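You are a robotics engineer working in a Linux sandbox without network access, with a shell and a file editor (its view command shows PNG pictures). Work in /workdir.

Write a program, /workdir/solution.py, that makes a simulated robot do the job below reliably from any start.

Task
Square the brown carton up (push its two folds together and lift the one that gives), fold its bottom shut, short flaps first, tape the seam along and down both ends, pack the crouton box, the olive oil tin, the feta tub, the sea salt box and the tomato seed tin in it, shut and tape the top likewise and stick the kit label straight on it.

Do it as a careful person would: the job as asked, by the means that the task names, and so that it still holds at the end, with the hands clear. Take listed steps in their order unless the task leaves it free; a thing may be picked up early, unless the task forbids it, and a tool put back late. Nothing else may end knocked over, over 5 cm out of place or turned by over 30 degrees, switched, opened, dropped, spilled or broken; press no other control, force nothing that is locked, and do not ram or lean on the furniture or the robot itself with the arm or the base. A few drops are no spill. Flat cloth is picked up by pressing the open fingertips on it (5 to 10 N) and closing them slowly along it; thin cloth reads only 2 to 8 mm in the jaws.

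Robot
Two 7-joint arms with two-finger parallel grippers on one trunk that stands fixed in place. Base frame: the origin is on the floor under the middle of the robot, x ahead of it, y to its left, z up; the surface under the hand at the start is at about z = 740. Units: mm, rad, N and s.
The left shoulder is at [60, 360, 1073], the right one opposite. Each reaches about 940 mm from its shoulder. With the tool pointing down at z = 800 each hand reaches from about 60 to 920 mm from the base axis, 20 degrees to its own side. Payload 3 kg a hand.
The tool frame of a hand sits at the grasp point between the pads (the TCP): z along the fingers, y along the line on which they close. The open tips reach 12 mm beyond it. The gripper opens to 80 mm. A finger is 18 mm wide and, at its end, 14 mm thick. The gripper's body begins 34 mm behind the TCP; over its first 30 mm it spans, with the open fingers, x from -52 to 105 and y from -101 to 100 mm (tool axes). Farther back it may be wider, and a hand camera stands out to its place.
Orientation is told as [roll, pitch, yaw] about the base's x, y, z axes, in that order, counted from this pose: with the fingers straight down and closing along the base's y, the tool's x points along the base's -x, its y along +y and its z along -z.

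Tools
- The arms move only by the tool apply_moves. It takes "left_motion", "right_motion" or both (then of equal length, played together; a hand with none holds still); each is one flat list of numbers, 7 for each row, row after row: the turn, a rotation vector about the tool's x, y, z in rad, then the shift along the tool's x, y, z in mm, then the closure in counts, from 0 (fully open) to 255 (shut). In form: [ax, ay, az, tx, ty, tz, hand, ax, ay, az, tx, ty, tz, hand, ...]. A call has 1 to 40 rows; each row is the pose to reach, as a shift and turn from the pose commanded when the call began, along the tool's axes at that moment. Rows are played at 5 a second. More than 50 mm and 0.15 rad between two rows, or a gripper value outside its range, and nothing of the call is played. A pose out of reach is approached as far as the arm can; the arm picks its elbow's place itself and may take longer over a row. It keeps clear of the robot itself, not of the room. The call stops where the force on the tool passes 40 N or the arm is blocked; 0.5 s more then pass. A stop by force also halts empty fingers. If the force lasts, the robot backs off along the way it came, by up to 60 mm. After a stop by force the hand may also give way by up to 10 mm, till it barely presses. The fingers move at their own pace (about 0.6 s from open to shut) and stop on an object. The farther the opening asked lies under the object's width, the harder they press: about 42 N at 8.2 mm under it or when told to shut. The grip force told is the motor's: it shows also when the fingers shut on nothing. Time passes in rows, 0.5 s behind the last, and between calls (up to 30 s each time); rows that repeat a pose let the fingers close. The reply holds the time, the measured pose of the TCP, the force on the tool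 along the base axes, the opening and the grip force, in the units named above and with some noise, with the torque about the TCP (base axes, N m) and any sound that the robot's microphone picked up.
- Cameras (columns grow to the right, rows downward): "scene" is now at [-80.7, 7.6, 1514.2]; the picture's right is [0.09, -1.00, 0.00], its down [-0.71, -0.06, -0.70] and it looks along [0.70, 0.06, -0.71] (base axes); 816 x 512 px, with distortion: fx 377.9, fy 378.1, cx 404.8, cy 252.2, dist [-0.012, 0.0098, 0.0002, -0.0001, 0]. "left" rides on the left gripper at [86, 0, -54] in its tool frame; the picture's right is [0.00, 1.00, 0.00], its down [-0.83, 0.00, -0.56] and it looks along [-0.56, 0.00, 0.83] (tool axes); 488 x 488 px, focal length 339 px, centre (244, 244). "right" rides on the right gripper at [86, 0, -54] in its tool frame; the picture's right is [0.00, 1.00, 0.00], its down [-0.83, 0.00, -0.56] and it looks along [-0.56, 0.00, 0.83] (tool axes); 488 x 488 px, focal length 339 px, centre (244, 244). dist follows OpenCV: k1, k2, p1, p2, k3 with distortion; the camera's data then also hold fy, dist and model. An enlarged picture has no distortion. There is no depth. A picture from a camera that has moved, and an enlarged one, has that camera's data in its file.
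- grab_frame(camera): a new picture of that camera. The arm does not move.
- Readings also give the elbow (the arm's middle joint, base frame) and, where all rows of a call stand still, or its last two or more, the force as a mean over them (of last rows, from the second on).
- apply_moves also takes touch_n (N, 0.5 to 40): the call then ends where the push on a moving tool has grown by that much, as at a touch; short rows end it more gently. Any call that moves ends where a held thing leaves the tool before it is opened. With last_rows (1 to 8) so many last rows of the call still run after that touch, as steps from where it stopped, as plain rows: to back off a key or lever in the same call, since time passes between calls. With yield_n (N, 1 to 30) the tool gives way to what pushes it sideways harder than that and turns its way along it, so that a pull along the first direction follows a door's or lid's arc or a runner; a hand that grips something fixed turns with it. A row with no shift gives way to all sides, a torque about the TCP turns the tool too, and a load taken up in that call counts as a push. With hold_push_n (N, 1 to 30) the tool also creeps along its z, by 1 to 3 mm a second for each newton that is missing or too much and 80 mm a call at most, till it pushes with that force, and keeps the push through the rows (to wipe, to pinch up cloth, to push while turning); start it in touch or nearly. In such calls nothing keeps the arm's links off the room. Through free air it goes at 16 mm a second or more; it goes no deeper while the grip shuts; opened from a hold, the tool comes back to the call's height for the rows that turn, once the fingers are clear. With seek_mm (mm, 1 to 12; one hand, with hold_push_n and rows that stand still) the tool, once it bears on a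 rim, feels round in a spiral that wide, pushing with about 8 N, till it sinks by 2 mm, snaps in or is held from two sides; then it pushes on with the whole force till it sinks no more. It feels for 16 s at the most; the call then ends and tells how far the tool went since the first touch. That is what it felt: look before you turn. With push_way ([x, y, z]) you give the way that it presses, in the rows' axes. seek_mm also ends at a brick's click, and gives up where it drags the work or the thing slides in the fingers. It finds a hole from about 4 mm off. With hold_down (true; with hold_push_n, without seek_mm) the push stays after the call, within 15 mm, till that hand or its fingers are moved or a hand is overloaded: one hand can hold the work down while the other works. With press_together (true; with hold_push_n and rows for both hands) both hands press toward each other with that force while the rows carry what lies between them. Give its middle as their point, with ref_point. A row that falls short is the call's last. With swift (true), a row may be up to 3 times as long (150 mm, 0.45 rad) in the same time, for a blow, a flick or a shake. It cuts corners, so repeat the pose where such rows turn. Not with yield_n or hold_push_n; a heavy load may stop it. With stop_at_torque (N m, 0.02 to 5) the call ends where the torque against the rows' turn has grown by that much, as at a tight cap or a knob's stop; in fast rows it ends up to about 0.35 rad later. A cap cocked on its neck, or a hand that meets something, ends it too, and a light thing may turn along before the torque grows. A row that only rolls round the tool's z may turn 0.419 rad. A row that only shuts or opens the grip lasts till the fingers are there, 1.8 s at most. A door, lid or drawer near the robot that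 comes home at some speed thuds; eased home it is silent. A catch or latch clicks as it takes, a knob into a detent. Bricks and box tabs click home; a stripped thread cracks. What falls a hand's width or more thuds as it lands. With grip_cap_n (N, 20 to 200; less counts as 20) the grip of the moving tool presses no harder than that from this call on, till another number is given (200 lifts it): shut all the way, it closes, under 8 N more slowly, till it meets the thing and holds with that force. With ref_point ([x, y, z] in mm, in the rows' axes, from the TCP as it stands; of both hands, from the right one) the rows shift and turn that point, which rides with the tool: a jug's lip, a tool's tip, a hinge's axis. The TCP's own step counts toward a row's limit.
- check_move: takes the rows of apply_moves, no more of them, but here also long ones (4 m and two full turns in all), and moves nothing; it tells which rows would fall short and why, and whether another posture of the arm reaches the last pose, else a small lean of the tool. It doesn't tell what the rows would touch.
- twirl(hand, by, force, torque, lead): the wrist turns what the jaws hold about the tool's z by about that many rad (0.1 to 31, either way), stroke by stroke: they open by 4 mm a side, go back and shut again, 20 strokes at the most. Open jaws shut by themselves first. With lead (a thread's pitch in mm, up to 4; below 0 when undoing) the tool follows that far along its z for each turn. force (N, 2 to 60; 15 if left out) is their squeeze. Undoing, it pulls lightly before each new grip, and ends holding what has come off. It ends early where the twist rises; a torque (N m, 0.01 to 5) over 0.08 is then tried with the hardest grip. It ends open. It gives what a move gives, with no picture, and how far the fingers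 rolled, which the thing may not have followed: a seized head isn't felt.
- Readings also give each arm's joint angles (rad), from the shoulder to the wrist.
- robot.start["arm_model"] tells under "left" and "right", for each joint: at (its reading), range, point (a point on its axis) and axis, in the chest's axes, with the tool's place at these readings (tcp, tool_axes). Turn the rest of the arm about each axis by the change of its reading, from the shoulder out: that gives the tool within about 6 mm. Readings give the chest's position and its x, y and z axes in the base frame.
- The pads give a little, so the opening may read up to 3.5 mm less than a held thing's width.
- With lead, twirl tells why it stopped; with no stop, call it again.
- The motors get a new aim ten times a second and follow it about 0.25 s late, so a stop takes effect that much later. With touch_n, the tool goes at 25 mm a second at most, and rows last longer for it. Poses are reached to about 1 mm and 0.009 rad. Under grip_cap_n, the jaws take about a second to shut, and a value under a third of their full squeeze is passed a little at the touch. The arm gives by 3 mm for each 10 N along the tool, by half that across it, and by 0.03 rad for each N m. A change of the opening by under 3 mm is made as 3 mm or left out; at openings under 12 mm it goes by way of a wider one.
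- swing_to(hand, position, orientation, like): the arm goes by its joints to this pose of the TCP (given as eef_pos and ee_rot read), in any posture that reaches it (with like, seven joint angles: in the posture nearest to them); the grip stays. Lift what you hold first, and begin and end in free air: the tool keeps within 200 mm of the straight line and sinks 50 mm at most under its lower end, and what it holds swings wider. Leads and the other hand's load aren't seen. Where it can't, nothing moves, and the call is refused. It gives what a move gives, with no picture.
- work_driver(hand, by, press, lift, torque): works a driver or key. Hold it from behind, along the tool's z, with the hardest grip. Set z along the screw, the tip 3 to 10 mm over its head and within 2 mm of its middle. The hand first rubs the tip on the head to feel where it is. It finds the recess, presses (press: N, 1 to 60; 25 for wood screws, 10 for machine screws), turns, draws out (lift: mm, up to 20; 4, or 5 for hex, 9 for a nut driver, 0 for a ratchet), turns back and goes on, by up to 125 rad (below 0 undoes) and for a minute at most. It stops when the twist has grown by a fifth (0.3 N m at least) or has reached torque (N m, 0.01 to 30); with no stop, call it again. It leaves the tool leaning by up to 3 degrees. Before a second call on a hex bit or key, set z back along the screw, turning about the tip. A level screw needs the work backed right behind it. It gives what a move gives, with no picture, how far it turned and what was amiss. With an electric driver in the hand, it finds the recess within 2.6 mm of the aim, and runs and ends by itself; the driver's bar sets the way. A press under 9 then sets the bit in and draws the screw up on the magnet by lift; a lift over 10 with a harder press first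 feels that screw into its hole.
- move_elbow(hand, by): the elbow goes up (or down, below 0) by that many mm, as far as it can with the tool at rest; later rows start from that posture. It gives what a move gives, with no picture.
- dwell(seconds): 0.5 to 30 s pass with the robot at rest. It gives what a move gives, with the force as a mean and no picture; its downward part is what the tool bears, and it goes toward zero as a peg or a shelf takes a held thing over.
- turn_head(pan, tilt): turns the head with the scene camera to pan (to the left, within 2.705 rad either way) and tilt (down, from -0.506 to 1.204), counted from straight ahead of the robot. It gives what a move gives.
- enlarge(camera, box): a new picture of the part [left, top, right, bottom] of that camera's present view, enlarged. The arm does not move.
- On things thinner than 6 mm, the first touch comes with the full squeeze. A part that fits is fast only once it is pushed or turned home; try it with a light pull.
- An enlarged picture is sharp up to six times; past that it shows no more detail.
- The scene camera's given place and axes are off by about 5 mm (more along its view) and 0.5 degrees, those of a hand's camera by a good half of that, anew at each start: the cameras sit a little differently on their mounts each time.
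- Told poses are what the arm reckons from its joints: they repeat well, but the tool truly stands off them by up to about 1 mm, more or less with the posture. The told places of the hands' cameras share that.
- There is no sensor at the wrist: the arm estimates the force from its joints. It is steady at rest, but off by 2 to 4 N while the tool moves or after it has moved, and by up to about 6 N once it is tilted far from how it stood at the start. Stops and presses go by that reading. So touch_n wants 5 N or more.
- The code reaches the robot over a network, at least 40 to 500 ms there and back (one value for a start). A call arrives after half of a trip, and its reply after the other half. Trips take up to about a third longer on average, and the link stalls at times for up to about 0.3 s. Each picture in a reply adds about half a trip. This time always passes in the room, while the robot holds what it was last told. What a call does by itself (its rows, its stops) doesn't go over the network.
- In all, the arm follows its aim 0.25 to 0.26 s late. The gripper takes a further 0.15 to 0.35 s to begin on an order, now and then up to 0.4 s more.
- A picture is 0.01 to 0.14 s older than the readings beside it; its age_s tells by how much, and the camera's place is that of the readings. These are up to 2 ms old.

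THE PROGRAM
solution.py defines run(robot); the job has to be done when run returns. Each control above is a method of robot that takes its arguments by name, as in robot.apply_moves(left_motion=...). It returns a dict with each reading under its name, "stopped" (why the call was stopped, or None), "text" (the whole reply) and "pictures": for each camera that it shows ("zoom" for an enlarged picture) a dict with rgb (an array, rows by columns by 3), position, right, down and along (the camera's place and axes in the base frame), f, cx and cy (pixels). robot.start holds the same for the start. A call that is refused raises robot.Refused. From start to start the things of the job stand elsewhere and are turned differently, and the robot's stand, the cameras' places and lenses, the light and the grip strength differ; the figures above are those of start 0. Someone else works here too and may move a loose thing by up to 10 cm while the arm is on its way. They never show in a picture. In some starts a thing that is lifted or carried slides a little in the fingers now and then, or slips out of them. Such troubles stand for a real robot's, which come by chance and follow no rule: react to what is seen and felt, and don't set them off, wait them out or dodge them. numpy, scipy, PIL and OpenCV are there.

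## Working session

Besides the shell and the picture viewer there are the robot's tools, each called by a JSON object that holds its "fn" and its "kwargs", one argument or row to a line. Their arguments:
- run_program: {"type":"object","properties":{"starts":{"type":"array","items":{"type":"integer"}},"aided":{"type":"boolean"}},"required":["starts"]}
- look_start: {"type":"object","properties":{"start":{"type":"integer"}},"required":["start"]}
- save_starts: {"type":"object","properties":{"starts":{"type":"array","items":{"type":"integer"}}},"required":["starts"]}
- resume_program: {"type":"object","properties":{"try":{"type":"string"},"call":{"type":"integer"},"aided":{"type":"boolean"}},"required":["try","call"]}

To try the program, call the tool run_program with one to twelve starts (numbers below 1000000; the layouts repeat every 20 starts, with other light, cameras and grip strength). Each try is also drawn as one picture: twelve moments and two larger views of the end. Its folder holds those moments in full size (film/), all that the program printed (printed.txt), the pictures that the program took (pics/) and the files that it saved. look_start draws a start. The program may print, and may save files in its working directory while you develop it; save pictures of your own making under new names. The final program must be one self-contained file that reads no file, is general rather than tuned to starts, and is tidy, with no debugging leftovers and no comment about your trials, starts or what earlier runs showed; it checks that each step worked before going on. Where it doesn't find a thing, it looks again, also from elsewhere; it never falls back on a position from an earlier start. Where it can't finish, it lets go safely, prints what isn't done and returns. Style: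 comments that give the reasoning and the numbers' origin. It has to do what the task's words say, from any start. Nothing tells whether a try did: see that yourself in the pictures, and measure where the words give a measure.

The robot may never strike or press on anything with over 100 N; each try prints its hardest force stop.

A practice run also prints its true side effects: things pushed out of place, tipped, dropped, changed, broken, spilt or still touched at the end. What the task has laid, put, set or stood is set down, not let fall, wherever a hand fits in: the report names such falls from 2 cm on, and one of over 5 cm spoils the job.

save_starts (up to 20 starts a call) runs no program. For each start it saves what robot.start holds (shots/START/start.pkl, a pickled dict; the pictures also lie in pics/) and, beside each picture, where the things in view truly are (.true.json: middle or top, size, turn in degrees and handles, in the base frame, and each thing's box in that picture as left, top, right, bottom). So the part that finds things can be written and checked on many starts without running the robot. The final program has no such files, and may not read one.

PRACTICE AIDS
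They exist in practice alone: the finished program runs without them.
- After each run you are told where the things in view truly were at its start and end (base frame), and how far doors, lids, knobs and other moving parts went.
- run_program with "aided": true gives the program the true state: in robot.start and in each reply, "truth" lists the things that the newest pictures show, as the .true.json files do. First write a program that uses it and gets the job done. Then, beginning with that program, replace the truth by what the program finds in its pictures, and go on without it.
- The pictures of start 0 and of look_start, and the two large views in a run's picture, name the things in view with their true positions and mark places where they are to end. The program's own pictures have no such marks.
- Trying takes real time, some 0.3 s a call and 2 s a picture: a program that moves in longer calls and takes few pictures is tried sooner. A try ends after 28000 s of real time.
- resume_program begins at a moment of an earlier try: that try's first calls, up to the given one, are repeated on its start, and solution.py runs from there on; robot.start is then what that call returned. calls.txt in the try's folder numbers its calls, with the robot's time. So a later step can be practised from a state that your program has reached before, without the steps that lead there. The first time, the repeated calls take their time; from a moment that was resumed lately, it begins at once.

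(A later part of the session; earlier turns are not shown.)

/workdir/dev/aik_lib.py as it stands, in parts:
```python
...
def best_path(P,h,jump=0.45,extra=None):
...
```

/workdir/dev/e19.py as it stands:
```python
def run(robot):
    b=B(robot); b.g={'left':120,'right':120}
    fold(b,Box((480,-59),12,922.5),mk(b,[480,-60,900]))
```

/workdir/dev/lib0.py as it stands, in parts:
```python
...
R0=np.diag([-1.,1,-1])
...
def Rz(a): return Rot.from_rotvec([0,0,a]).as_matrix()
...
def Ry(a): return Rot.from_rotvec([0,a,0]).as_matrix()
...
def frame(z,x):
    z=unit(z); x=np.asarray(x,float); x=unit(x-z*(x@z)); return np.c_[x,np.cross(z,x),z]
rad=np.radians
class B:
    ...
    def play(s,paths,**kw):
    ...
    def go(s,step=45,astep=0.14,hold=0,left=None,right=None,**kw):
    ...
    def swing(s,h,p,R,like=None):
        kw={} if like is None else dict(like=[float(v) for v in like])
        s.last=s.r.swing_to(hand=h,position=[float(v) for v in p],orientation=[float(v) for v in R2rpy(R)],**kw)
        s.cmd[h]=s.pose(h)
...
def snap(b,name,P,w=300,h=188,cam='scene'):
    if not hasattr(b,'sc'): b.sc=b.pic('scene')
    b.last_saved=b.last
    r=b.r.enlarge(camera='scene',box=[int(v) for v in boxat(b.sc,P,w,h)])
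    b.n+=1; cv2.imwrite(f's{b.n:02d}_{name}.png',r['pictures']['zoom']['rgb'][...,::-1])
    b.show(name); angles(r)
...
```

```bash
cd /workdir
cat > dev/fold.py <<'E'
Z=np.array([0,0,1.])
def gv(op): return int(round(255*(1-op/80)))
class Box:
    def __init__(k,c,psi,z,f=-1): k.Q=Rz(rad(psi)); k.O=np.array([*c,z]); k.f=f
    def W(k,p,R,g): return k.O+k.Q@np.array(p,float),k.Q@R,g
    def endR(k,s,tau=25):
        t=rad(tau); return frame([0,-s*np.cos(t),-np.sin(t)],[0,-s*np.sin(t),np.cos(t)])
    def h8(k,s,a,r,g,roll=0,gap=0,out=0,up=0):
        a=rad(a); R=k.endR(s); f=k.f
        d=np.array([0,-s*np.sin(a),np.cos(a)]); n=np.array([0,s*np.cos(a),np.sin(a)])
        cs=[R@[x,0,7.5] for x in (-4.5,4.5)]
        m=min(v@n for v in cs)
        p=np.array([f*86.75,s*(120+out),up])+d*r+n*(3.5+4.5+gap)-cs[0]+n*(cs[0]@n-m)
        H=np.array([f*85,0,4]); Qr=Ry(-f*rad(roll))
        return k.W(H+Qr@(p-H),Qr@R,g)
    def push(k,s,al,a,r=60,gap=0,lam=15):
        a=rad(a); la=rad(lam)
        d=np.array([-s*np.sin(a),0,np.cos(a)]); n=np.array([s*np.cos(a),0,np.sin(a)])
        R=frame([-s*np.sin(la),0,-np.cos(la)],[-1,0,0])
        sup=-(R[:,2]@n)*7.5+abs(R[:,0]@n)*4.5+4.5
        return k.W(np.array([s*85,al,4])+d*r+n*(3.5+sup+gap),R,255)
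def mk(b,C):
    def pl(S,name=None,hold=2):
        if isinstance(S,list): S={'left':[s[0] for s in S],'right':[s[1] for s in S]}
        b.play({h:P+P[-1:]*hold for h,P in S.items()})
        if name: snap(b,name,C,300,188)
    return pl
def J(b): print([np.round(b.last[h+'_joint angles'],1).tolist() for h in ('left','right')])
def fold(b,k,pl):
    two=lambda *a,**kw:(k.h8(1,*a,**kw),k.h8(-1,*a,**kw))
    G=178
    l,r=two(0,35,G,gap=40)
    b.go(left=(l[0]+130*Z,k.Q@Rz(rad(80))@R0),right=(r[0]+130*Z,k.Q@Rz(rad(-80))@R0))
    b.go(left=(l[0]+100*Z,l[1]),right=(r[0]+100*Z,r[1]))
    pl([(l,r)])
    pl([two(0,35,G,gap=8)]+[two(a,35,G) for a in np.arange(0,26,5)])
    pl([two(25,35,232)]*2)
    pl([two(a,np.interp(a,[25,70,85],[35,19,21]),232) for a in np.arange(30,86,5)])
    pl([two(85,21,255)]*2)
    pl([two(85,21,255,r) for r in np.arange(0,39,3.8)],'r38')
    H=lambda s,g,roll,**kw:k.h8(s,85,21,g,roll,**kw)
    pl({'left':[H(1,215,38)]*2})
    pl({'left':[H(1,215,34,up=u) for u in (5,12,25,42)]})
    pl({'left':[H(1,255,34,up=42)]*2},'lre')
    pl({'right':[H(-1,215,38)]*2})
    pl({'right':[H(-1,215,34,up=u) for u in (5,12,25)]+[H(-1,190,34,up=25,out=o) for o in (10,25,50)]},'rout')
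    pl({'left':[H(1,255,a,up=42) for a in (40,45,50,54)]},'r54')
    al=-64
    A=lambda a,**kw:k.push(-1,al,a,lam=20,**kw)
    p,R=b.cmd['right']; b.go(right=(p+[0,-40,140],R,255))
    b.go(right=(A(53,gap=25)[0]+[0,-60,130],A(53)[1]))
    pl({'right':[A(53,gap=70),A(53,gap=25),A(53,gap=8),A(53,gap=3),A(53,gap=0)]},'take')
    pl({'left':[H(1,185,54,up=42)]*2},'lopen')
    pl({'left':[H(1,185,54,up=42,out=o) for o in (10,25,50)]},'lout')
    pl({'right':[A(a) for a in np.arange(55,91,5)]+[A(90,gap=g) for g in (-2,-4)]},'n90')
    Bf=lambda a,**kw:k.push(1,-al,a,lam=8,**kw)
    p,R=b.cmd['left']; b.go(left=(p+[0,40,140],R,255))
    b.go(left=(Bf(0,gap=25)[0]+[0,80,130],Bf(0)[1]))
    b.go(left=(Bf(0,gap=25)[0]+[0,0,70],Bf(0)[1]))
    pl({'left':[Bf(0,gap=25),Bf(0,gap=6)]+[Bf(a) for a in np.arange(0,41,5)]},'f40')
    pl({'left':[Bf(a) for a in np.arange(45,91,5)]+[Bf(90,gap=-3)]},'f90'); J(b)
    pl([(Bf(a),A(a)) for a in np.arange(88,29,-5)]+[(Bf(30,gap=60),A(30,gap=60))],'rest')
E
cat dev/lib0.py dev/aik_lib.py dev/fold.py dev/e19.py > solution.py
```

```text
(no output)
```

{"fn": "resume_program", "kwargs": {
  "try": "runs/021_start4",
  "call": 32,
  "aided": true
}}

```text
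start 4: the program ran to its end; ended at 121 s after 38 calls; force stops 0; side effects: none; picture: runs/033_start4/film.png
truly, at the start (base frame, mm): crouton box middle [308.0, 208.0, 760.0], turned 171.0 degrees; brown carton inside top [374.0, 5.0, 828.0], turned -90.0 degrees; olive oil tin middle [323.0, 390.0, 756.0], turned 52.0 degrees; feta tub middle [449.0, 220.0, 758.0], turned -157.0 degrees; sea salt box middle [461.0, 337.0, 756.0], turned -136.0 degrees; tomato seed tin middle [303.0, -574.0, 751.0], turned -4.0 degrees; kit label middle [554.0, 250.0, 815.0], turned -90.0 degrees; leaflet middle [793.0, -110.0, 873.0], turned -90.0 degrees; brown carton back top flap middle [513.0, -165.0, 752.0], turned to 0.0 degrees (shut 90.0, open 0.0); label feeder middle [580.0, 250.0, 777.0], turned -90.0 degrees; brown carton back wall middle [419.0, -165.0, 752.0], turned to 178.0 degrees (shut 90.0, open 0.0); brown carton front top flap middle [513.0, 5.0, 742.0], turned to 0.0 degrees (shut 90.0, open 0.0); brown carton left top flap middle [509.0, 40.0, 749.0], turned to 0.0 degrees (shut 90.0, open 0.0); brown carton left wall middle [419.0, 40.0, 749.0], turned to 2.0 degrees (shut 90.0, open 0.0); green tape gun middle [448.0, -406.0, 769.0], turned 2.0 degrees; brown carton back bottom flap middle [325.0, -165.0, 752.0], turned to 0.0 degrees (shut 90.0, open 0.0)
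truly, at the end (base frame, mm): brown carton middle [395.0, -90.0, 876.0], turned -62.0 degrees; crouton box middle [307.0, 209.0, 760.0], turned 171.0 degrees; brown carton inside top [471.0, -50.0, 921.0], turned -62.0 degrees; olive oil tin middle [323.0, 390.0, 756.0], turned 52.0 degrees; feta tub middle [449.0, 220.0, 758.0], turned -157.0 degrees; sea salt box middle [461.0, 337.0, 756.0], turned -136.0 degrees; tomato seed tin middle [303.0, -574.0, 751.0], turned -4.0 degrees; kit label middle [554.0, 250.0, 815.0], turned -90.0 degrees; brown carton back bottom flap middle [523.0, -24.0, 959.0], turned to 42.8 degrees (shut 90.0, open 0.0); brown carton front bottom flap middle [425.0, -74.0, 954.0], turned to 52.3 degrees (shut 90.0, open 0.0); brown carton back wall middle [549.0, -11.0, 876.0], turned to 90.7 degrees (shut 90.0, open 0.0); brown carton right bottom flap middle [509.0, -120.0, 925.0], turned to 87.4 degrees (shut 90.0, open 0.0); brown carton left bottom flap middle [434.0, 19.0, 925.0], turned to 88.0 degrees (shut 90.0, open 0.0); brown carton right wall middle [529.0, -158.0, 876.0], turned to 89.3 degrees (shut 90.0, open 0.0); brown carton left wall middle [415.0, 57.0, 876.0], turned to 89.3 degrees (shut 90.0, open 0.0); brown carton back top flap middle [548.0, -11.0, 783.0], turned to 1.0 degrees (shut 90.0, open 0.0)
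truly, parts that move: brown carton back top flap turns from 90 (shut) to 0 (open) degrees: 0 at the start, 0 to 1 on the way, 1 at the end; brown carton back wall turns from 90 (shut) to 0 (open) degrees: 178 at the start, 88.7 to 178 on the way, 90.7 at the end; brown carton front top flap turns from 90 (shut) to 0 (open) degrees: 0 at the start, -2.2 to 0.6 on the way, -2.2 at the end; brown carton left top flap turns from 90 (shut) to 0 (open) degrees: 0 at the start, 0 to 0 on the way, 0 at the end; brown carton left wall turns from 90 (shut) to 0 (open) degrees: 2 at the start, 2 to 91.3 on the way, 89.3 at the end; brown carton back bottom flap turns from 90 (shut) to 0 (open) degrees: 0 at the start, 0 to 85.5 on the way, 42.8 at the end; brown carton left bottom flap turns from 90 (shut) to 0 (open) degrees: 0.3 at the start, 0.2 to 100 on the way, 88 at the end; brown carton right bottom flap turns from 90 (shut) to 0 (open) degrees: 0.1 at the start, 0.1 to 101.4 on the way, 87.4 at the end
r38 t 74.6 l:383 27 940 F -3 -2 9 o3 r:426 -177 940 F 1 -3 4 o3
     C 395 -76 877 y-78 t90; fbf=35; ftf=1; lbf=100; lw=90; rbf=101; rw=90
lre t 80.7 l:404 32 972 F -1 -2 2 o3 r:426 -177 940 F -2 -6 4 o3
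     C 396 -75 878 y-78 t90; fbf=34; lbf=85; lw=91; rbf=101; rw=91
rout t 85.4 l:404 32 973 F -4 -2 3 o3 r:449 -223 958 F 0 -2 -2 o20
     C 398 -76 879 y-77 t91; fbf=32; lbf=84; lw=91; rbf=87; rw=91
r54 t 87.3 l:418 35 961 F -4 -4 2 o3 r:449 -223 958 F 1 -4 -0 o20
     C 399 -76 879 y-78 t91; bw=89; fbf=52; lbf=86; lw=91; rbf=88; rw=91
take t 95.4 l:418 35 960 F -3 -3 2 o3 r:448 -131 976 F 2 0 2 o0
     C 399 -76 879 y-78 t91; bw=89; fbf=53; lbf=86; lw=91; rbf=88; rw=91
lopen t 97.3 l:418 35 960 F -2 -3 0 o22 r:447 -131 978 F 0 0 3 o0
     C 406 -74 876 y-77 t90; bw=89; fbf=45; lbf=86; lw=91; rbf=88; rw=91
lout t 99.0 l:408 84 960 F -4 -2 1 o22 r:448 -131 978 F -0 -0 4 o0
     C 406 -74 876 y-77 t90; bw=89; fbf=45; lbf=86; lw=91; rbf=88; rw=91
n90 t 102.1 l:408 84 960 F -4 -1 1 o22 r:470 -125 943 F -1 -0 9 o0
     C 412 -73 876 y-77 t90; bw=89; fbf=90; lbf=90; lw=91; rbf=90; rw=91
f40 t 113.8 l:528 18 986 F 9 2 4 o0 r:468 -126 943 F -7 -0 12 o0
     C 397 -88 876 y-64 t90; bbf=25; bw=92; fbf=90; lbf=90; lw=88; rbf=90; rw=88
f90 t 117.2 l:495 10 945 F 6 1 9 o0 r:468 -125 943 F -6 2 12 o0
     C 395 -89 876 y-62 t90; bbf=86; bw=91; fbf=90; lbf=90; lw=89; rbf=90; rw=89
[[0.3, 0.2, 0.4, 2.1, 0.0, 0.9, 0.9], [0.1, -0.1, 0.4, 2.7, -0.3, 0.2, 0.6]]
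rest t 121.2 l:586 30 1016 F 1 -1 -0 o0 r:375 -147 1017 F 2 1 -1 o0
     C 395 -90 876 y-62 t90; bbf=43; btf=1; bw=91; fbf=52; lbf=88; lw=89; rbf=87; rw=89
```

```bash
cd /workdir
tail -2 runs/033_start4/calls.txt
cat > dev/tape.py <<'E'
BETA=25
GRIP=np.array([-176,34.8,5.])
RG=Ry(-rad(BETA))@R0@Rz(np.pi)
def gunpose(o,G,g=255): return np.array(o,float)+G@GRIP,G@RG,g
def gunat(k,al,h,an,x=0):
    an=rad(an); a=np.array([0,np.sin(an),-np.cos(an)]); kk=np.array([-1.,0,0]); G=np.c_[a,np.cross(kk,a),kk]
    return gunpose(k.O+k.Q@[x,al,7.5+h],k.Q@G)
def holdpose(k,al,h,x=0,g=0,yaw=-90):
    return k.W([x,al,7.5+12+h],Rz(rad(yaw))@R0,g)
E
cat > dev/e22.py <<'E'
def run(robot):
    b=B(robot); b.g={'left':255,'right':255}
    k=Box((471,-50),28,922.5); pl=mk(b,[471,-50,930])
    G0=Rz(rad(2)); O=np.array([591.1,-449.7,769.])
    p,R,_=gunpose(O,G0)
    b.go(left=(b.cmd['left'][0]+[0,150,100],None),right=(b.cmd['right'][0]+[0,-100,100],None))
    b.go(right=([420,-421,1050],Rz(rad(90))@R0,100))
    b.go(right=(p-R[:,2]*150,R,100)); J(b)
    b.go(right=(p-R[:,2]*40,R,100)); b.go(right=(p,R,110),step=10,hold=2)
    b.go(right=(None,None,255),hold=3); snap(b,'grip',O+[-120,30,0],150,94)
    b.go(right=(p+[0,0,30],),step=8); b.go(right=(p+[0,0,330],),hold=2); snap(b,'up',p+[60,0,330],300,188)
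    P=[gunat(k,-200,-40,20),gunat(k,-136,-50,20),gunat(k,-136,12,20)]+[gunat(k,al,12,an) for al,an in ((-100,15),(-50,10),(0,0),(50,-10),(100,-20),(124,-35),(130,-45))]+[gunat(k,136,h,-55) for h in (0,-30,-60)]
    top=gunat(k,-280,60,20)
    m,Q=best_path([top[:2]]+[x[:2] for x in P],'right',jump=0.6); print(m,np.round(Q[[0,3,-1]],1))
    b.swing('right',top[0],top[1],Q[0]); J(b)
    b.go(left=holdpose(k,80,130)); b.go(left=holdpose(k,80,55))
    pl({'left':[holdpose(k,80,h) for h in (45,35,25,18,12,8,4,0,-2,-4)]},'held'); J(b)
    b.go(right=gunat(k,-190,-50,20),hold=2); snap(b,'pre',[500,-120,930],300,188)
E
cat dev/lib0.py dev/aik_lib.py dev/fold.py dev/tape.py dev/e22.py > solution.py
```

```text
69 121.2 s apply_moves
70 121.3 s enlarge
```

```bash
cd /workdir; ls dev; ls runs | tail -5
```

```text
aik.py
aik_lib.py
e1.py
e10.py
e11.py
e12.py
e13.py
e14.py
e15.py
e16.py
e17.py
e18.py
e19.py
e2.py
e20.py
e21.py
e22.py
e3.py
e4.py
e5.py
e6.py
e7.py
e8.py
e9.py
fold.py
kin.py
lib0.py
mont.py
tape.py
vt.py
029_start4
030_start4
031_start4
032_start4
033_start4
```

```bash
cd /workdir; cat dev/lib0.py; echo ------; cat dev/fold.py; echo ------; cat dev/tape.py; echo -----; cat dev/e22.py
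```

```text
import numpy as np, cv2, json, pickle
from scipy.spatial.transform import Rotation as Rot, Slerp
R0=np.diag([-1.,1,-1])
def rpy2R(r): return Rot.from_euler('xyz',r).as_matrix()@R0
def R2rpy(R): return Rot.from_matrix(R@R0).as_euler('xyz')
def Rz(a): return Rot.from_rotvec([0,0,a]).as_matrix()
def Rx(a): return Rot.from_rotvec([a,0,0]).as_matrix()
def Ry(a): return Rot.from_rotvec([0,a,0]).as_matrix()
def unit(v): v=np.asarray(v,float); return v/np.linalg.norm(v)
def frame(z,x):
    z=unit(z); x=np.asarray(x,float); x=unit(x-z*(x@z)); return np.c_[x,np.cross(z,x),z]
rad=np.radians
class B:
    def __init__(s,robot):
        s.r=robot; s.last=robot.start; s.cmd={}; s.g={}
        for h in ('left','right'):
            s.cmd[h]=s.pose(h); s.g[h]=0 if s.last[h+'_opening']>78 else 255
        s.n=0
    def pose(s,h): return np.array(s.last[h+'_eef_pos'],float), rpy2R(s.last[h+'_ee_rot'])
    def F(s,h): return np.array(s.last[h+'_ft_force'])
    def rows(s,h,poses):
        p0,Rc=s.cmd[h]; out=[]
        for p,R,g in poses:
            out+=list(Rot.from_matrix(Rc.T@R).as_rotvec())+list(Rc.T@(p-p0))+[g]
        return [float(v) for v in out]
    def dense(s,paths,step=48,astep=0.145):
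        out={h:[] for h in paths}; prev={h:s.cmd[h] for h in paths}
        for i in range(len(next(iter(paths.values())))):
            n=1; rv={}
            for h,P in paths.items():
                rv[h]=Rot.from_matrix(prev[h][1].T@P[i][1]).as_rotvec()
                n=max(n,int(np.ceil(np.linalg.norm(P[i][0]-prev[h][0])/step)),int(np.ceil(np.linalg.norm(rv[h])/astep)))
            for h,P in paths.items():
                p0,Rc=prev[h]; p,R,g=P[i]
                out[h]+=[(p0+(p-p0)*k/n,Rc@Rot.from_rotvec(rv[h]*k/n).as_matrix(),g) for k in range(1,n+1)]; prev[h]=(p,R)
        return out
    def play(s,paths,**kw):
        paths=s.dense(paths,50,0.15)
        n=len(next(iter(paths.values())))
        for i in range(0,n,40):
            a={h+'_motion':s.rows(h,P[i:i+40]) for h,P in paths.items()}
            s.last=s.r.apply_moves(**a,**kw)
            for h,P in paths.items():
                p,R,g=P[i:i+40][-1]; s.cmd[h]=(p,R); s.g[h]=g
            if s.last['stopped']:
                print('STOP',s.last['stopped'][:90])
                for h in paths: s.cmd[h]=s.pose(h)
                break
            bad=[h for h in paths if np.linalg.norm(s.pose(h)[0]-s.cmd[h][0])>15 or Rot.from_matrix(s.pose(h)[1].T@s.cmd[h][1]).magnitude()>0.1]
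            if bad:
                print('SHORT',bad,[np.round(s.last[h+'_joint angles'],2).tolist() for h in bad],[l for l in s.last['text'].split('\n') if not l.startswith(('left_','right_','chest','head','time','truth','left j','right j'))][:4])
                raise SystemExit
        return s.last
    def go(s,step=45,astep=0.14,hold=0,left=None,right=None,**kw):
        T={h:t for h,t in (('left',left),('right',right)) if t is not None}
        n=1; TT={}
        for h,t in T.items():
            p=np.array(t[0],float) if t[0] is not None else s.cmd[h][0]
            R=t[1] if len(t)>1 and t[1] is not None else s.cmd[h][1]
            g=t[2] if len(t)>2 else s.g[h]
            TT[h]=(p,R,g)
            rv=Rot.from_matrix(s.cmd[h][1].T@R).as_rotvec()
            n=max(n,int(np.ceil(np.linalg.norm(p-s.cmd[h][0])/step)),int(np.ceil(np.linalg.norm(rv)/astep)))
        paths={}
        for h,(p,R,g) in TT.items():
            p0,Rc=s.cmd[h]; rv=Rot.from_matrix(Rc.T@R).as_rotvec()
            paths[h]=[(p0+(p-p0)*k/n,Rc@Rot.from_rotvec(rv*k/n).as_matrix(),g) for k in range(1,n+1)]+[(p,R,g)]*hold
        return s.play(paths,**kw)
    def swing(s,h,p,R,like=None):
        kw={} if like is None else dict(like=[float(v) for v in like])
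        s.last=s.r.swing_to(hand=h,position=[float(v) for v in p],orientation=[float(v) for v in R2rpy(R)],**kw)
        s.cmd[h]=s.pose(h)
    def show(s,tag=''):
        L=s.last
        print(tag,'t',L['time'],*[f"{h[0]}:{' '.join('%.0f'%v for v in L[h+'_eef_pos'])} F {' '.join('%.0f'%v for v in L[h+'_ft_force'])} o{L[h+'_opening']:.0f}" for h in ('left','right')])
    def pic(s,cam,name=None):
        r=s.r.grab_frame(camera=cam); p=r['pictures'][cam]
        if name: s.save(p,name)
        return p
    def zoom(s,cam,box,name=None):
        r=s.r.enlarge(camera=cam,box=[int(v) for v in box]); p=r['pictures']['zoom']
        if name: s.save(p,name)
        return p
    def save(s,p,name):
        cv2.imwrite(name+'.png',p['rgb'][...,::-1]); pickle.dump(p,open(name+'.pkl','wb'))
def proj(c,P):
    d=np.asarray(P,float)-np.array(c['position'])
    z=d@np.array(c['along'])
    return np.stack([c['cx']+c['f']*(d@np.array(c['right']))/z,c['cy']+c['f']*(d@np.array(c['down']))/z],-1)
def boxat(c,P,w,h=None):
    u=proj(c,P); h=h or w; H,W=c['rgb'].shape[:2]
    x=np.clip(u[0]-w/2,0,W-w); y=np.clip(u[1]-h/2,0,H-h)
    return [x,y,x+w,y+h]
CAMP=np.array([86,0,-54.]); CAMZ=unit([-0.562,0,0.827])
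def campose(eye,target,downhint):
    """tool pose with camera at eye looking at target"""
    z=unit(np.array(target,float)-eye); d=np.array(downhint,float); d=unit(d-z*(d@z)); r=np.cross(d,z)
    Ct=np.c_[[0,1,0],unit([-0.827,0,-0.562]),CAMZ]
    R=np.c_[r,d,z]@Ct.T
    return np.array(eye,float)-R@CAMP,R
def truth(r,name):
    T=r['truth']
    if isinstance(T,dict): T=T.get('things',T)
    for t in T:
        if t['name']==name: return t
def angles(b,tag=''):
    T=b.get('truth') or []
    if isinstance(T,dict): T=T.get('things',T)
    out=[]
    for t in T:
        if 'now' in t:
            if abs(t['now'])>0.5: out.append(''.join(w[0] for w in t['name'].split()[2:])+f"={t['now']:.0f}")
        elif t['name']=='brown carton': out.append(f"C {' '.join('%.0f'%v for v in t['centre'])} y{t['yaw']:.0f} t{t['tilt']}")
    print('   ',tag,'; '.join(sorted(out)))
def snap(b,name,P,w=300,h=188,cam='scene'):
    if not hasattr(b,'sc'): b.sc=b.pic('scene')
    b.last_saved=b.last
    r=b.r.enlarge(camera='scene',box=[int(v) for v in boxat(b.sc,P,w,h)])
    b.n+=1; cv2.imwrite(f's{b.n:02d}_{name}.png',r['pictures']['zoom']['rgb'][...,::-1])
    b.show(name); angles(r)
def prep(b,h,P,lift=130,back=0):
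    "swing to above the first pose of P in the posture that suits the whole path"
    p,R=P[0][:2]; pre=p+[0,0,lift]-R[:,2]*back
    m,Q=best_path([(pre,R),((pre+p)/2,R)]+[x[:2] for x in P],h)
    print('prep',h,'%.2f'%m)
    b.swing(h,pre,R,Q[0])
------
Z=np.array([0,0,1.])
def gv(op): return int(round(255*(1-op/80)))
class Box:
    def __init__(k,c,psi,z,f=-1): k.Q=Rz(rad(psi)); k.O=np.array([*c,z]); k.f=f
    def W(k,p,R,g): return k.O+k.Q@np.array(p,float),k.Q@R,g
    def endR(k,s,tau=25):
        t=rad(tau); return frame([0,-s*np.cos(t),-np.sin(t)],[0,-s*np.sin(t),np.cos(t)])
    def h8(k,s,a,r,g,roll=0,gap=0,out=0,up=0):
        a=rad(a); R=k.endR(s); f=k.f
        d=np.array([0,-s*np.sin(a),np.cos(a)]); n=np.array([0,s*np.cos(a),np.sin(a)])
        cs=[R@[x,0,7.5] for x in (-4.5,4.5)]
        m=min(v@n for v in cs)
        p=np.array([f*86.75,s*(120+out),up])+d*r+n*(3.5+4.5+gap)-cs[0]+n*(cs[0]@n-m)
        H=np.array([f*85,0,4]); Qr=Ry(-f*rad(roll))
        return k.W(H+Qr@(p-H),Qr@R,g)
    def push(k,s,al,a,r=60,gap=0,lam=15):
        a=rad(a); la=rad(lam)
        d=np.array([-s*np.sin(a),0,np.cos(a)]); n=np.array([s*np.cos(a),0,np.sin(a)])
        R=frame([-s*np.sin(la),0,-np.cos(la)],[-1,0,0])
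        sup=-(R[:,2]@n)*7.5+abs(R[:,0]@n)*4.5+4.5
        return k.W(np.array([s*85,al,4])+d*r+n*(3.5+sup+gap),R,255)
def mk(b,C):
    def pl(S,name=None,hold=2):
        if isinstance(S,list): S={'left':[s[0] for s in S],'right':[s[1] for s in S]}
        b.play({h:P+P[-1:]*hold for h,P in S.items()})
        if name: snap(b,name,C,300,188)
    return pl
def J(b): print([np.round(b.last[h+'_joint angles'],1).tolist() for h in ('left','right')])
def fold(b,k,pl):
    two=lambda *a,**kw:(k.h8(1,*a,**kw),k.h8(-1,*a,**kw))
    G=178
    l,r=two(0,35,G,gap=40)
    b.go(left=(l[0]+130*Z,k.Q@Rz(rad(80))@R0),right=(r[0]+130*Z,k.Q@Rz(rad(-80))@R0))
    b.go(left=(l[0]+100*Z,l[1]),right=(r[0]+100*Z,r[1]))
    pl([(l,r)])
    pl([two(0,35,G,gap=8)]+[two(a,35,G) for a in np.arange(0,26,5)])
    pl([two(25,35,232)]*2)
    pl([two(a,np.interp(a,[25,70,85],[35,19,21]),232) for a in np.arange(30,86,5)])
    pl([two(85,21,255)]*2)
    pl([two(85,21,255,r) for r in np.arange(0,39,3.8)],'r38')
    H=lambda s,g,roll,**kw:k.h8(s,85,21,g,roll,**kw)
    pl({'left':[H(1,215,38)]*2})
    pl({'left':[H(1,215,34,up=u) for u in (5,12,25,42)]})
    pl({'left':[H(1,255,34,up=42)]*2},'lre')
    pl({'right':[H(-1,215,38)]*2})
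    pl({'right':[H(-1,215,34,up=u) for u in (5,12,25)]+[H(-1,190,34,up=25,out=o) for o in (10,25,50)]},'rout')
    pl({'left':[H(1,255,a,up=42) for a in (40,45,50,54)]},'r54')
    al=-64
    A=lambda a,**kw:k.push(-1,al,a,lam=20,**kw)
    p,R=b.cmd['right']; b.go(right=(p+[0,-40,140],R,255))
    b.go(right=(A(53,gap=25)[0]+[0,-60,130],A(53)[1]))
    pl({'right':[A(53,gap=70),A(53,gap=25),A(53,gap=8),A(53,gap=3),A(53,gap=0)]},'take')
    pl({'left':[H(1,185,54,up=42)]*2},'lopen')
    pl({'left':[H(1,185,54,up=42,out=o) for o in (10,25,50)]},'lout')
    pl({'right':[A(a) for a in np.arange(55,91,5)]+[A(90,gap=g) for g in (-2,-4)]},'n90')
    Bf=lambda a,**kw:k.push(1,-al,a,lam=8,**kw)
    p,R=b.cmd['left']; b.go(left=(p+[0,40,140],R,255))
    b.go(left=(Bf(0,gap=25)[0]+[0,80,130],Bf(0)[1]))
    b.go(left=(Bf(0,gap=25)[0]+[0,0,70],Bf(0)[1]))
    pl({'left':[Bf(0,gap=25),Bf(0,gap=6)]+[Bf(a) for a in np.arange(0,41,5)]},'f40')
    pl({'left':[Bf(a) for a in np.arange(45,91,5)]+[Bf(90,gap=-3)]},'f90'); J(b)
    pl([(Bf(a),A(a)) for a in np.arange(88,29,-5)]+[(Bf(30,gap=60),A(30,gap=60))],'rest')
------
BETA=25
GRIP=np.array([-176,34.8,5.])
RG=Ry(-rad(BETA))@R0@Rz(np.pi)
def gunpose(o,G,g=255): return np.array(o,float)+G@GRIP,G@RG,g
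def gunat(k,al,h,an,x=0):
    an=rad(an); a=np.array([0,np.sin(an),-np.cos(an)]); kk=np.array([-1.,0,0]); G=np.c_[a,np.cross(kk,a),kk]
    return gunpose(k.O+k.Q@[x,al,7.5+h],k.Q@G)
def holdpose(k,al,h,x=0,g=0,yaw=-90):
    return k.W([x,al,7.5+12+h],Rz(rad(yaw))@R0,g)
-----
def run(robot):
    b=B(robot); b.g={'left':255,'right':255}
    k=Box((471,-50),28,922.5); pl=mk(b,[471,-50,930])
    G0=Rz(rad(2)); O=np.array([591.1,-449.7,769.])
    p,R,_=gunpose(O,G0)
    b.go(left=(b.cmd['left'][0]+[0,150,100],None),right=(b.cmd['right'][0]+[0,-100,100],None))
    b.go(right=([420,-421,1050],Rz(rad(90))@R0,100))
    b.go(right=(p-R[:,2]*150,R,100)); J(b)
    b.go(right=(p-R[:,2]*40,R,100)); b.go(right=(p,R,110),step=10,hold=2)
    b.go(right=(None,None,255),hold=3); snap(b,'grip',O+[-120,30,0],150,94)
    b.go(right=(p+[0,0,30],),step=8); b.go(right=(p+[0,0,330],),hold=2); snap(b,'up',p+[60,0,330],300,188)
    P=[gunat(k,-200,-40,20),gunat(k,-136,-50,20),gunat(k,-136,12,20)]+[gunat(k,al,12,an) for al,an in ((-100,15),(-50,10),(0,0),(50,-10),(100,-20),(124,-35),(130,-45))]+[gunat(k,136,h,-55) for h in (0,-30,-60)]
    top=gunat(k,-280,60,20)
    m,Q=best_path([top[:2]]+[x[:2] for x in P],'right',jump=0.6); print(m,np.round(Q[[0,3,-1]],1))
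    b.swing('right',top[0],top[1],Q[0]); J(b)
    b.go(left=holdpose(k,80,130)); b.go(left=holdpose(k,80,55))
    pl({'left':[holdpose(k,80,h) for h in (45,35,25,18,12,8,4,0,-2,-4)]},'held'); J(b)
    b.go(right=gunat(k,-190,-50,20),hold=2); snap(b,'pre',[500,-120,930],300,188)
```

{"fn": "resume_program", "kwargs": {
  "try": "runs/033_start4",
  "call": 70,
  "aided": true
}}

```text
start 4: the program ran to its end; ended at 128 s after 3 calls; force stops 0; side effects: none; picture: runs/034_start4/film.png
truly, at the start (base frame, mm): crouton box middle [308.0, 208.0, 760.0], turned 171.0 degrees; brown carton inside top [374.0, 5.0, 828.0], turned -90.0 degrees; olive oil tin middle [323.0, 390.0, 756.0], turned 52.0 degrees; feta tub middle [449.0, 220.0, 758.0], turned -157.0 degrees; sea salt box middle [461.0, 337.0, 756.0], turned -136.0 degrees; tomato seed tin middle [303.0, -574.0, 751.0], turned -4.0 degrees; kit label middle [554.0, 250.0, 815.0], turned -90.0 degrees; leaflet middle [793.0, -110.0, 873.0], turned -90.0 degrees; brown carton back top flap middle [513.0, -165.0, 752.0], turned to 0.0 degrees (shut 90.0, open 0.0); label feeder middle [580.0, 250.0, 777.0], turned -90.0 degrees; brown carton back wall middle [419.0, -165.0, 752.0], turned to 178.0 degrees (shut 90.0, open 0.0); brown carton front top flap middle [513.0, 5.0, 742.0], turned to 0.0 degrees (shut 90.0, open 0.0); brown carton left top flap middle [509.0, 40.0, 749.0], turned to 0.0 degrees (shut 90.0, open 0.0); brown carton left wall middle [419.0, 40.0, 749.0], turned to 2.0 degrees (shut 90.0, open 0.0); green tape gun middle [448.0, -406.0, 769.0], turned 2.0 degrees; brown carton back bottom flap middle [325.0, -165.0, 752.0], turned to 0.0 degrees (shut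 90.0, open 0.0)
truly, at the end (base frame, mm): brown carton middle [395.0, -90.0, 876.0], turned -62.0 degrees; crouton box middle [307.0, 209.0, 760.0], turned 171.0 degrees; brown carton inside top [471.0, -50.0, 921.0], turned -62.0 degrees; olive oil tin middle [323.0, 390.0, 756.0], turned 52.0 degrees; feta tub middle [449.0, 220.0, 758.0], turned -157.0 degrees; sea salt box middle [461.0, 337.0, 756.0], turned -136.0 degrees; tomato seed tin middle [303.0, -574.0, 751.0], turned -4.0 degrees; kit label middle [554.0, 250.0, 815.0], turned -90.0 degrees; green tape gun middle [444.0, -428.0, 769.0], turned -11.0 degrees; brown carton back bottom flap middle [523.0, -24.0, 959.0], turned to 42.8 degrees (shut 90.0, open 0.0); brown carton left bottom flap middle [434.0, 19.0, 925.0], turned to 88.0 degrees (shut 90.0, open 0.0); brown carton back wall middle [549.0, -11.0, 876.0], turned to 90.7 degrees (shut 90.0, open 0.0); brown carton left wall middle [415.0, 57.0, 876.0], turned to 89.3 degrees (shut 90.0, open 0.0); brown carton right bottom flap middle [509.0, -120.0, 925.0], turned to 87.4 degrees (shut 90.0, open 0.0); brown carton front bottom flap middle [425.0, -74.0, 954.0], turned to 52.3 degrees (shut 90.0, open 0.0); label feeder middle [580.0, 250.0, 777.0], turned -90.0 degrees
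truly, parts that move: brown carton back top flap turns from 90 (shut) to 0 (open) degrees: 0 at the start, 0 to 1 on the way, 1 at the end; brown carton back wall turns from 90 (shut) to 0 (open) degrees: 178 at the start, 88.7 to 178 on the way, 90.7 at the end; brown carton front top flap turns from 90 (shut) to 0 (open) degrees: 0 at the start, -2.2 to 0.6 on the way, -2.2 at the end; brown carton left top flap turns from 90 (shut) to 0 (open) degrees: 0 at the start, 0 to 0 on the way, 0 at the end; brown carton left wall turns from 90 (shut) to 0 (open) degrees: 2 at the start, 2 to 91.3 on the way, 89.3 at the end; brown carton back bottom flap turns from 90 (shut) to 0 (open) degrees: 0 at the start, 0 to 85.5 on the way, 42.8 at the end; brown carton left bottom flap turns from 90 (shut) to 0 (open) degrees: 0.3 at the start, 0.2 to 100 on the way, 88 at the end; brown carton right bottom flap turns from 90 (shut) to 0 (open) degrees: 0.1 at the start, 0.1 to 101.4 on the way, 87.4 at the end
SHORT ['right'] [[0.47, -0.93, -0.93, 3.03, -1.12, 0.76, -2.07]] ["right hand out of reach, approached as far as the arm can: row 9 (row 9: the arm would meet the robot's body; short by 15.0 mm and 0.157 rad)"]
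```

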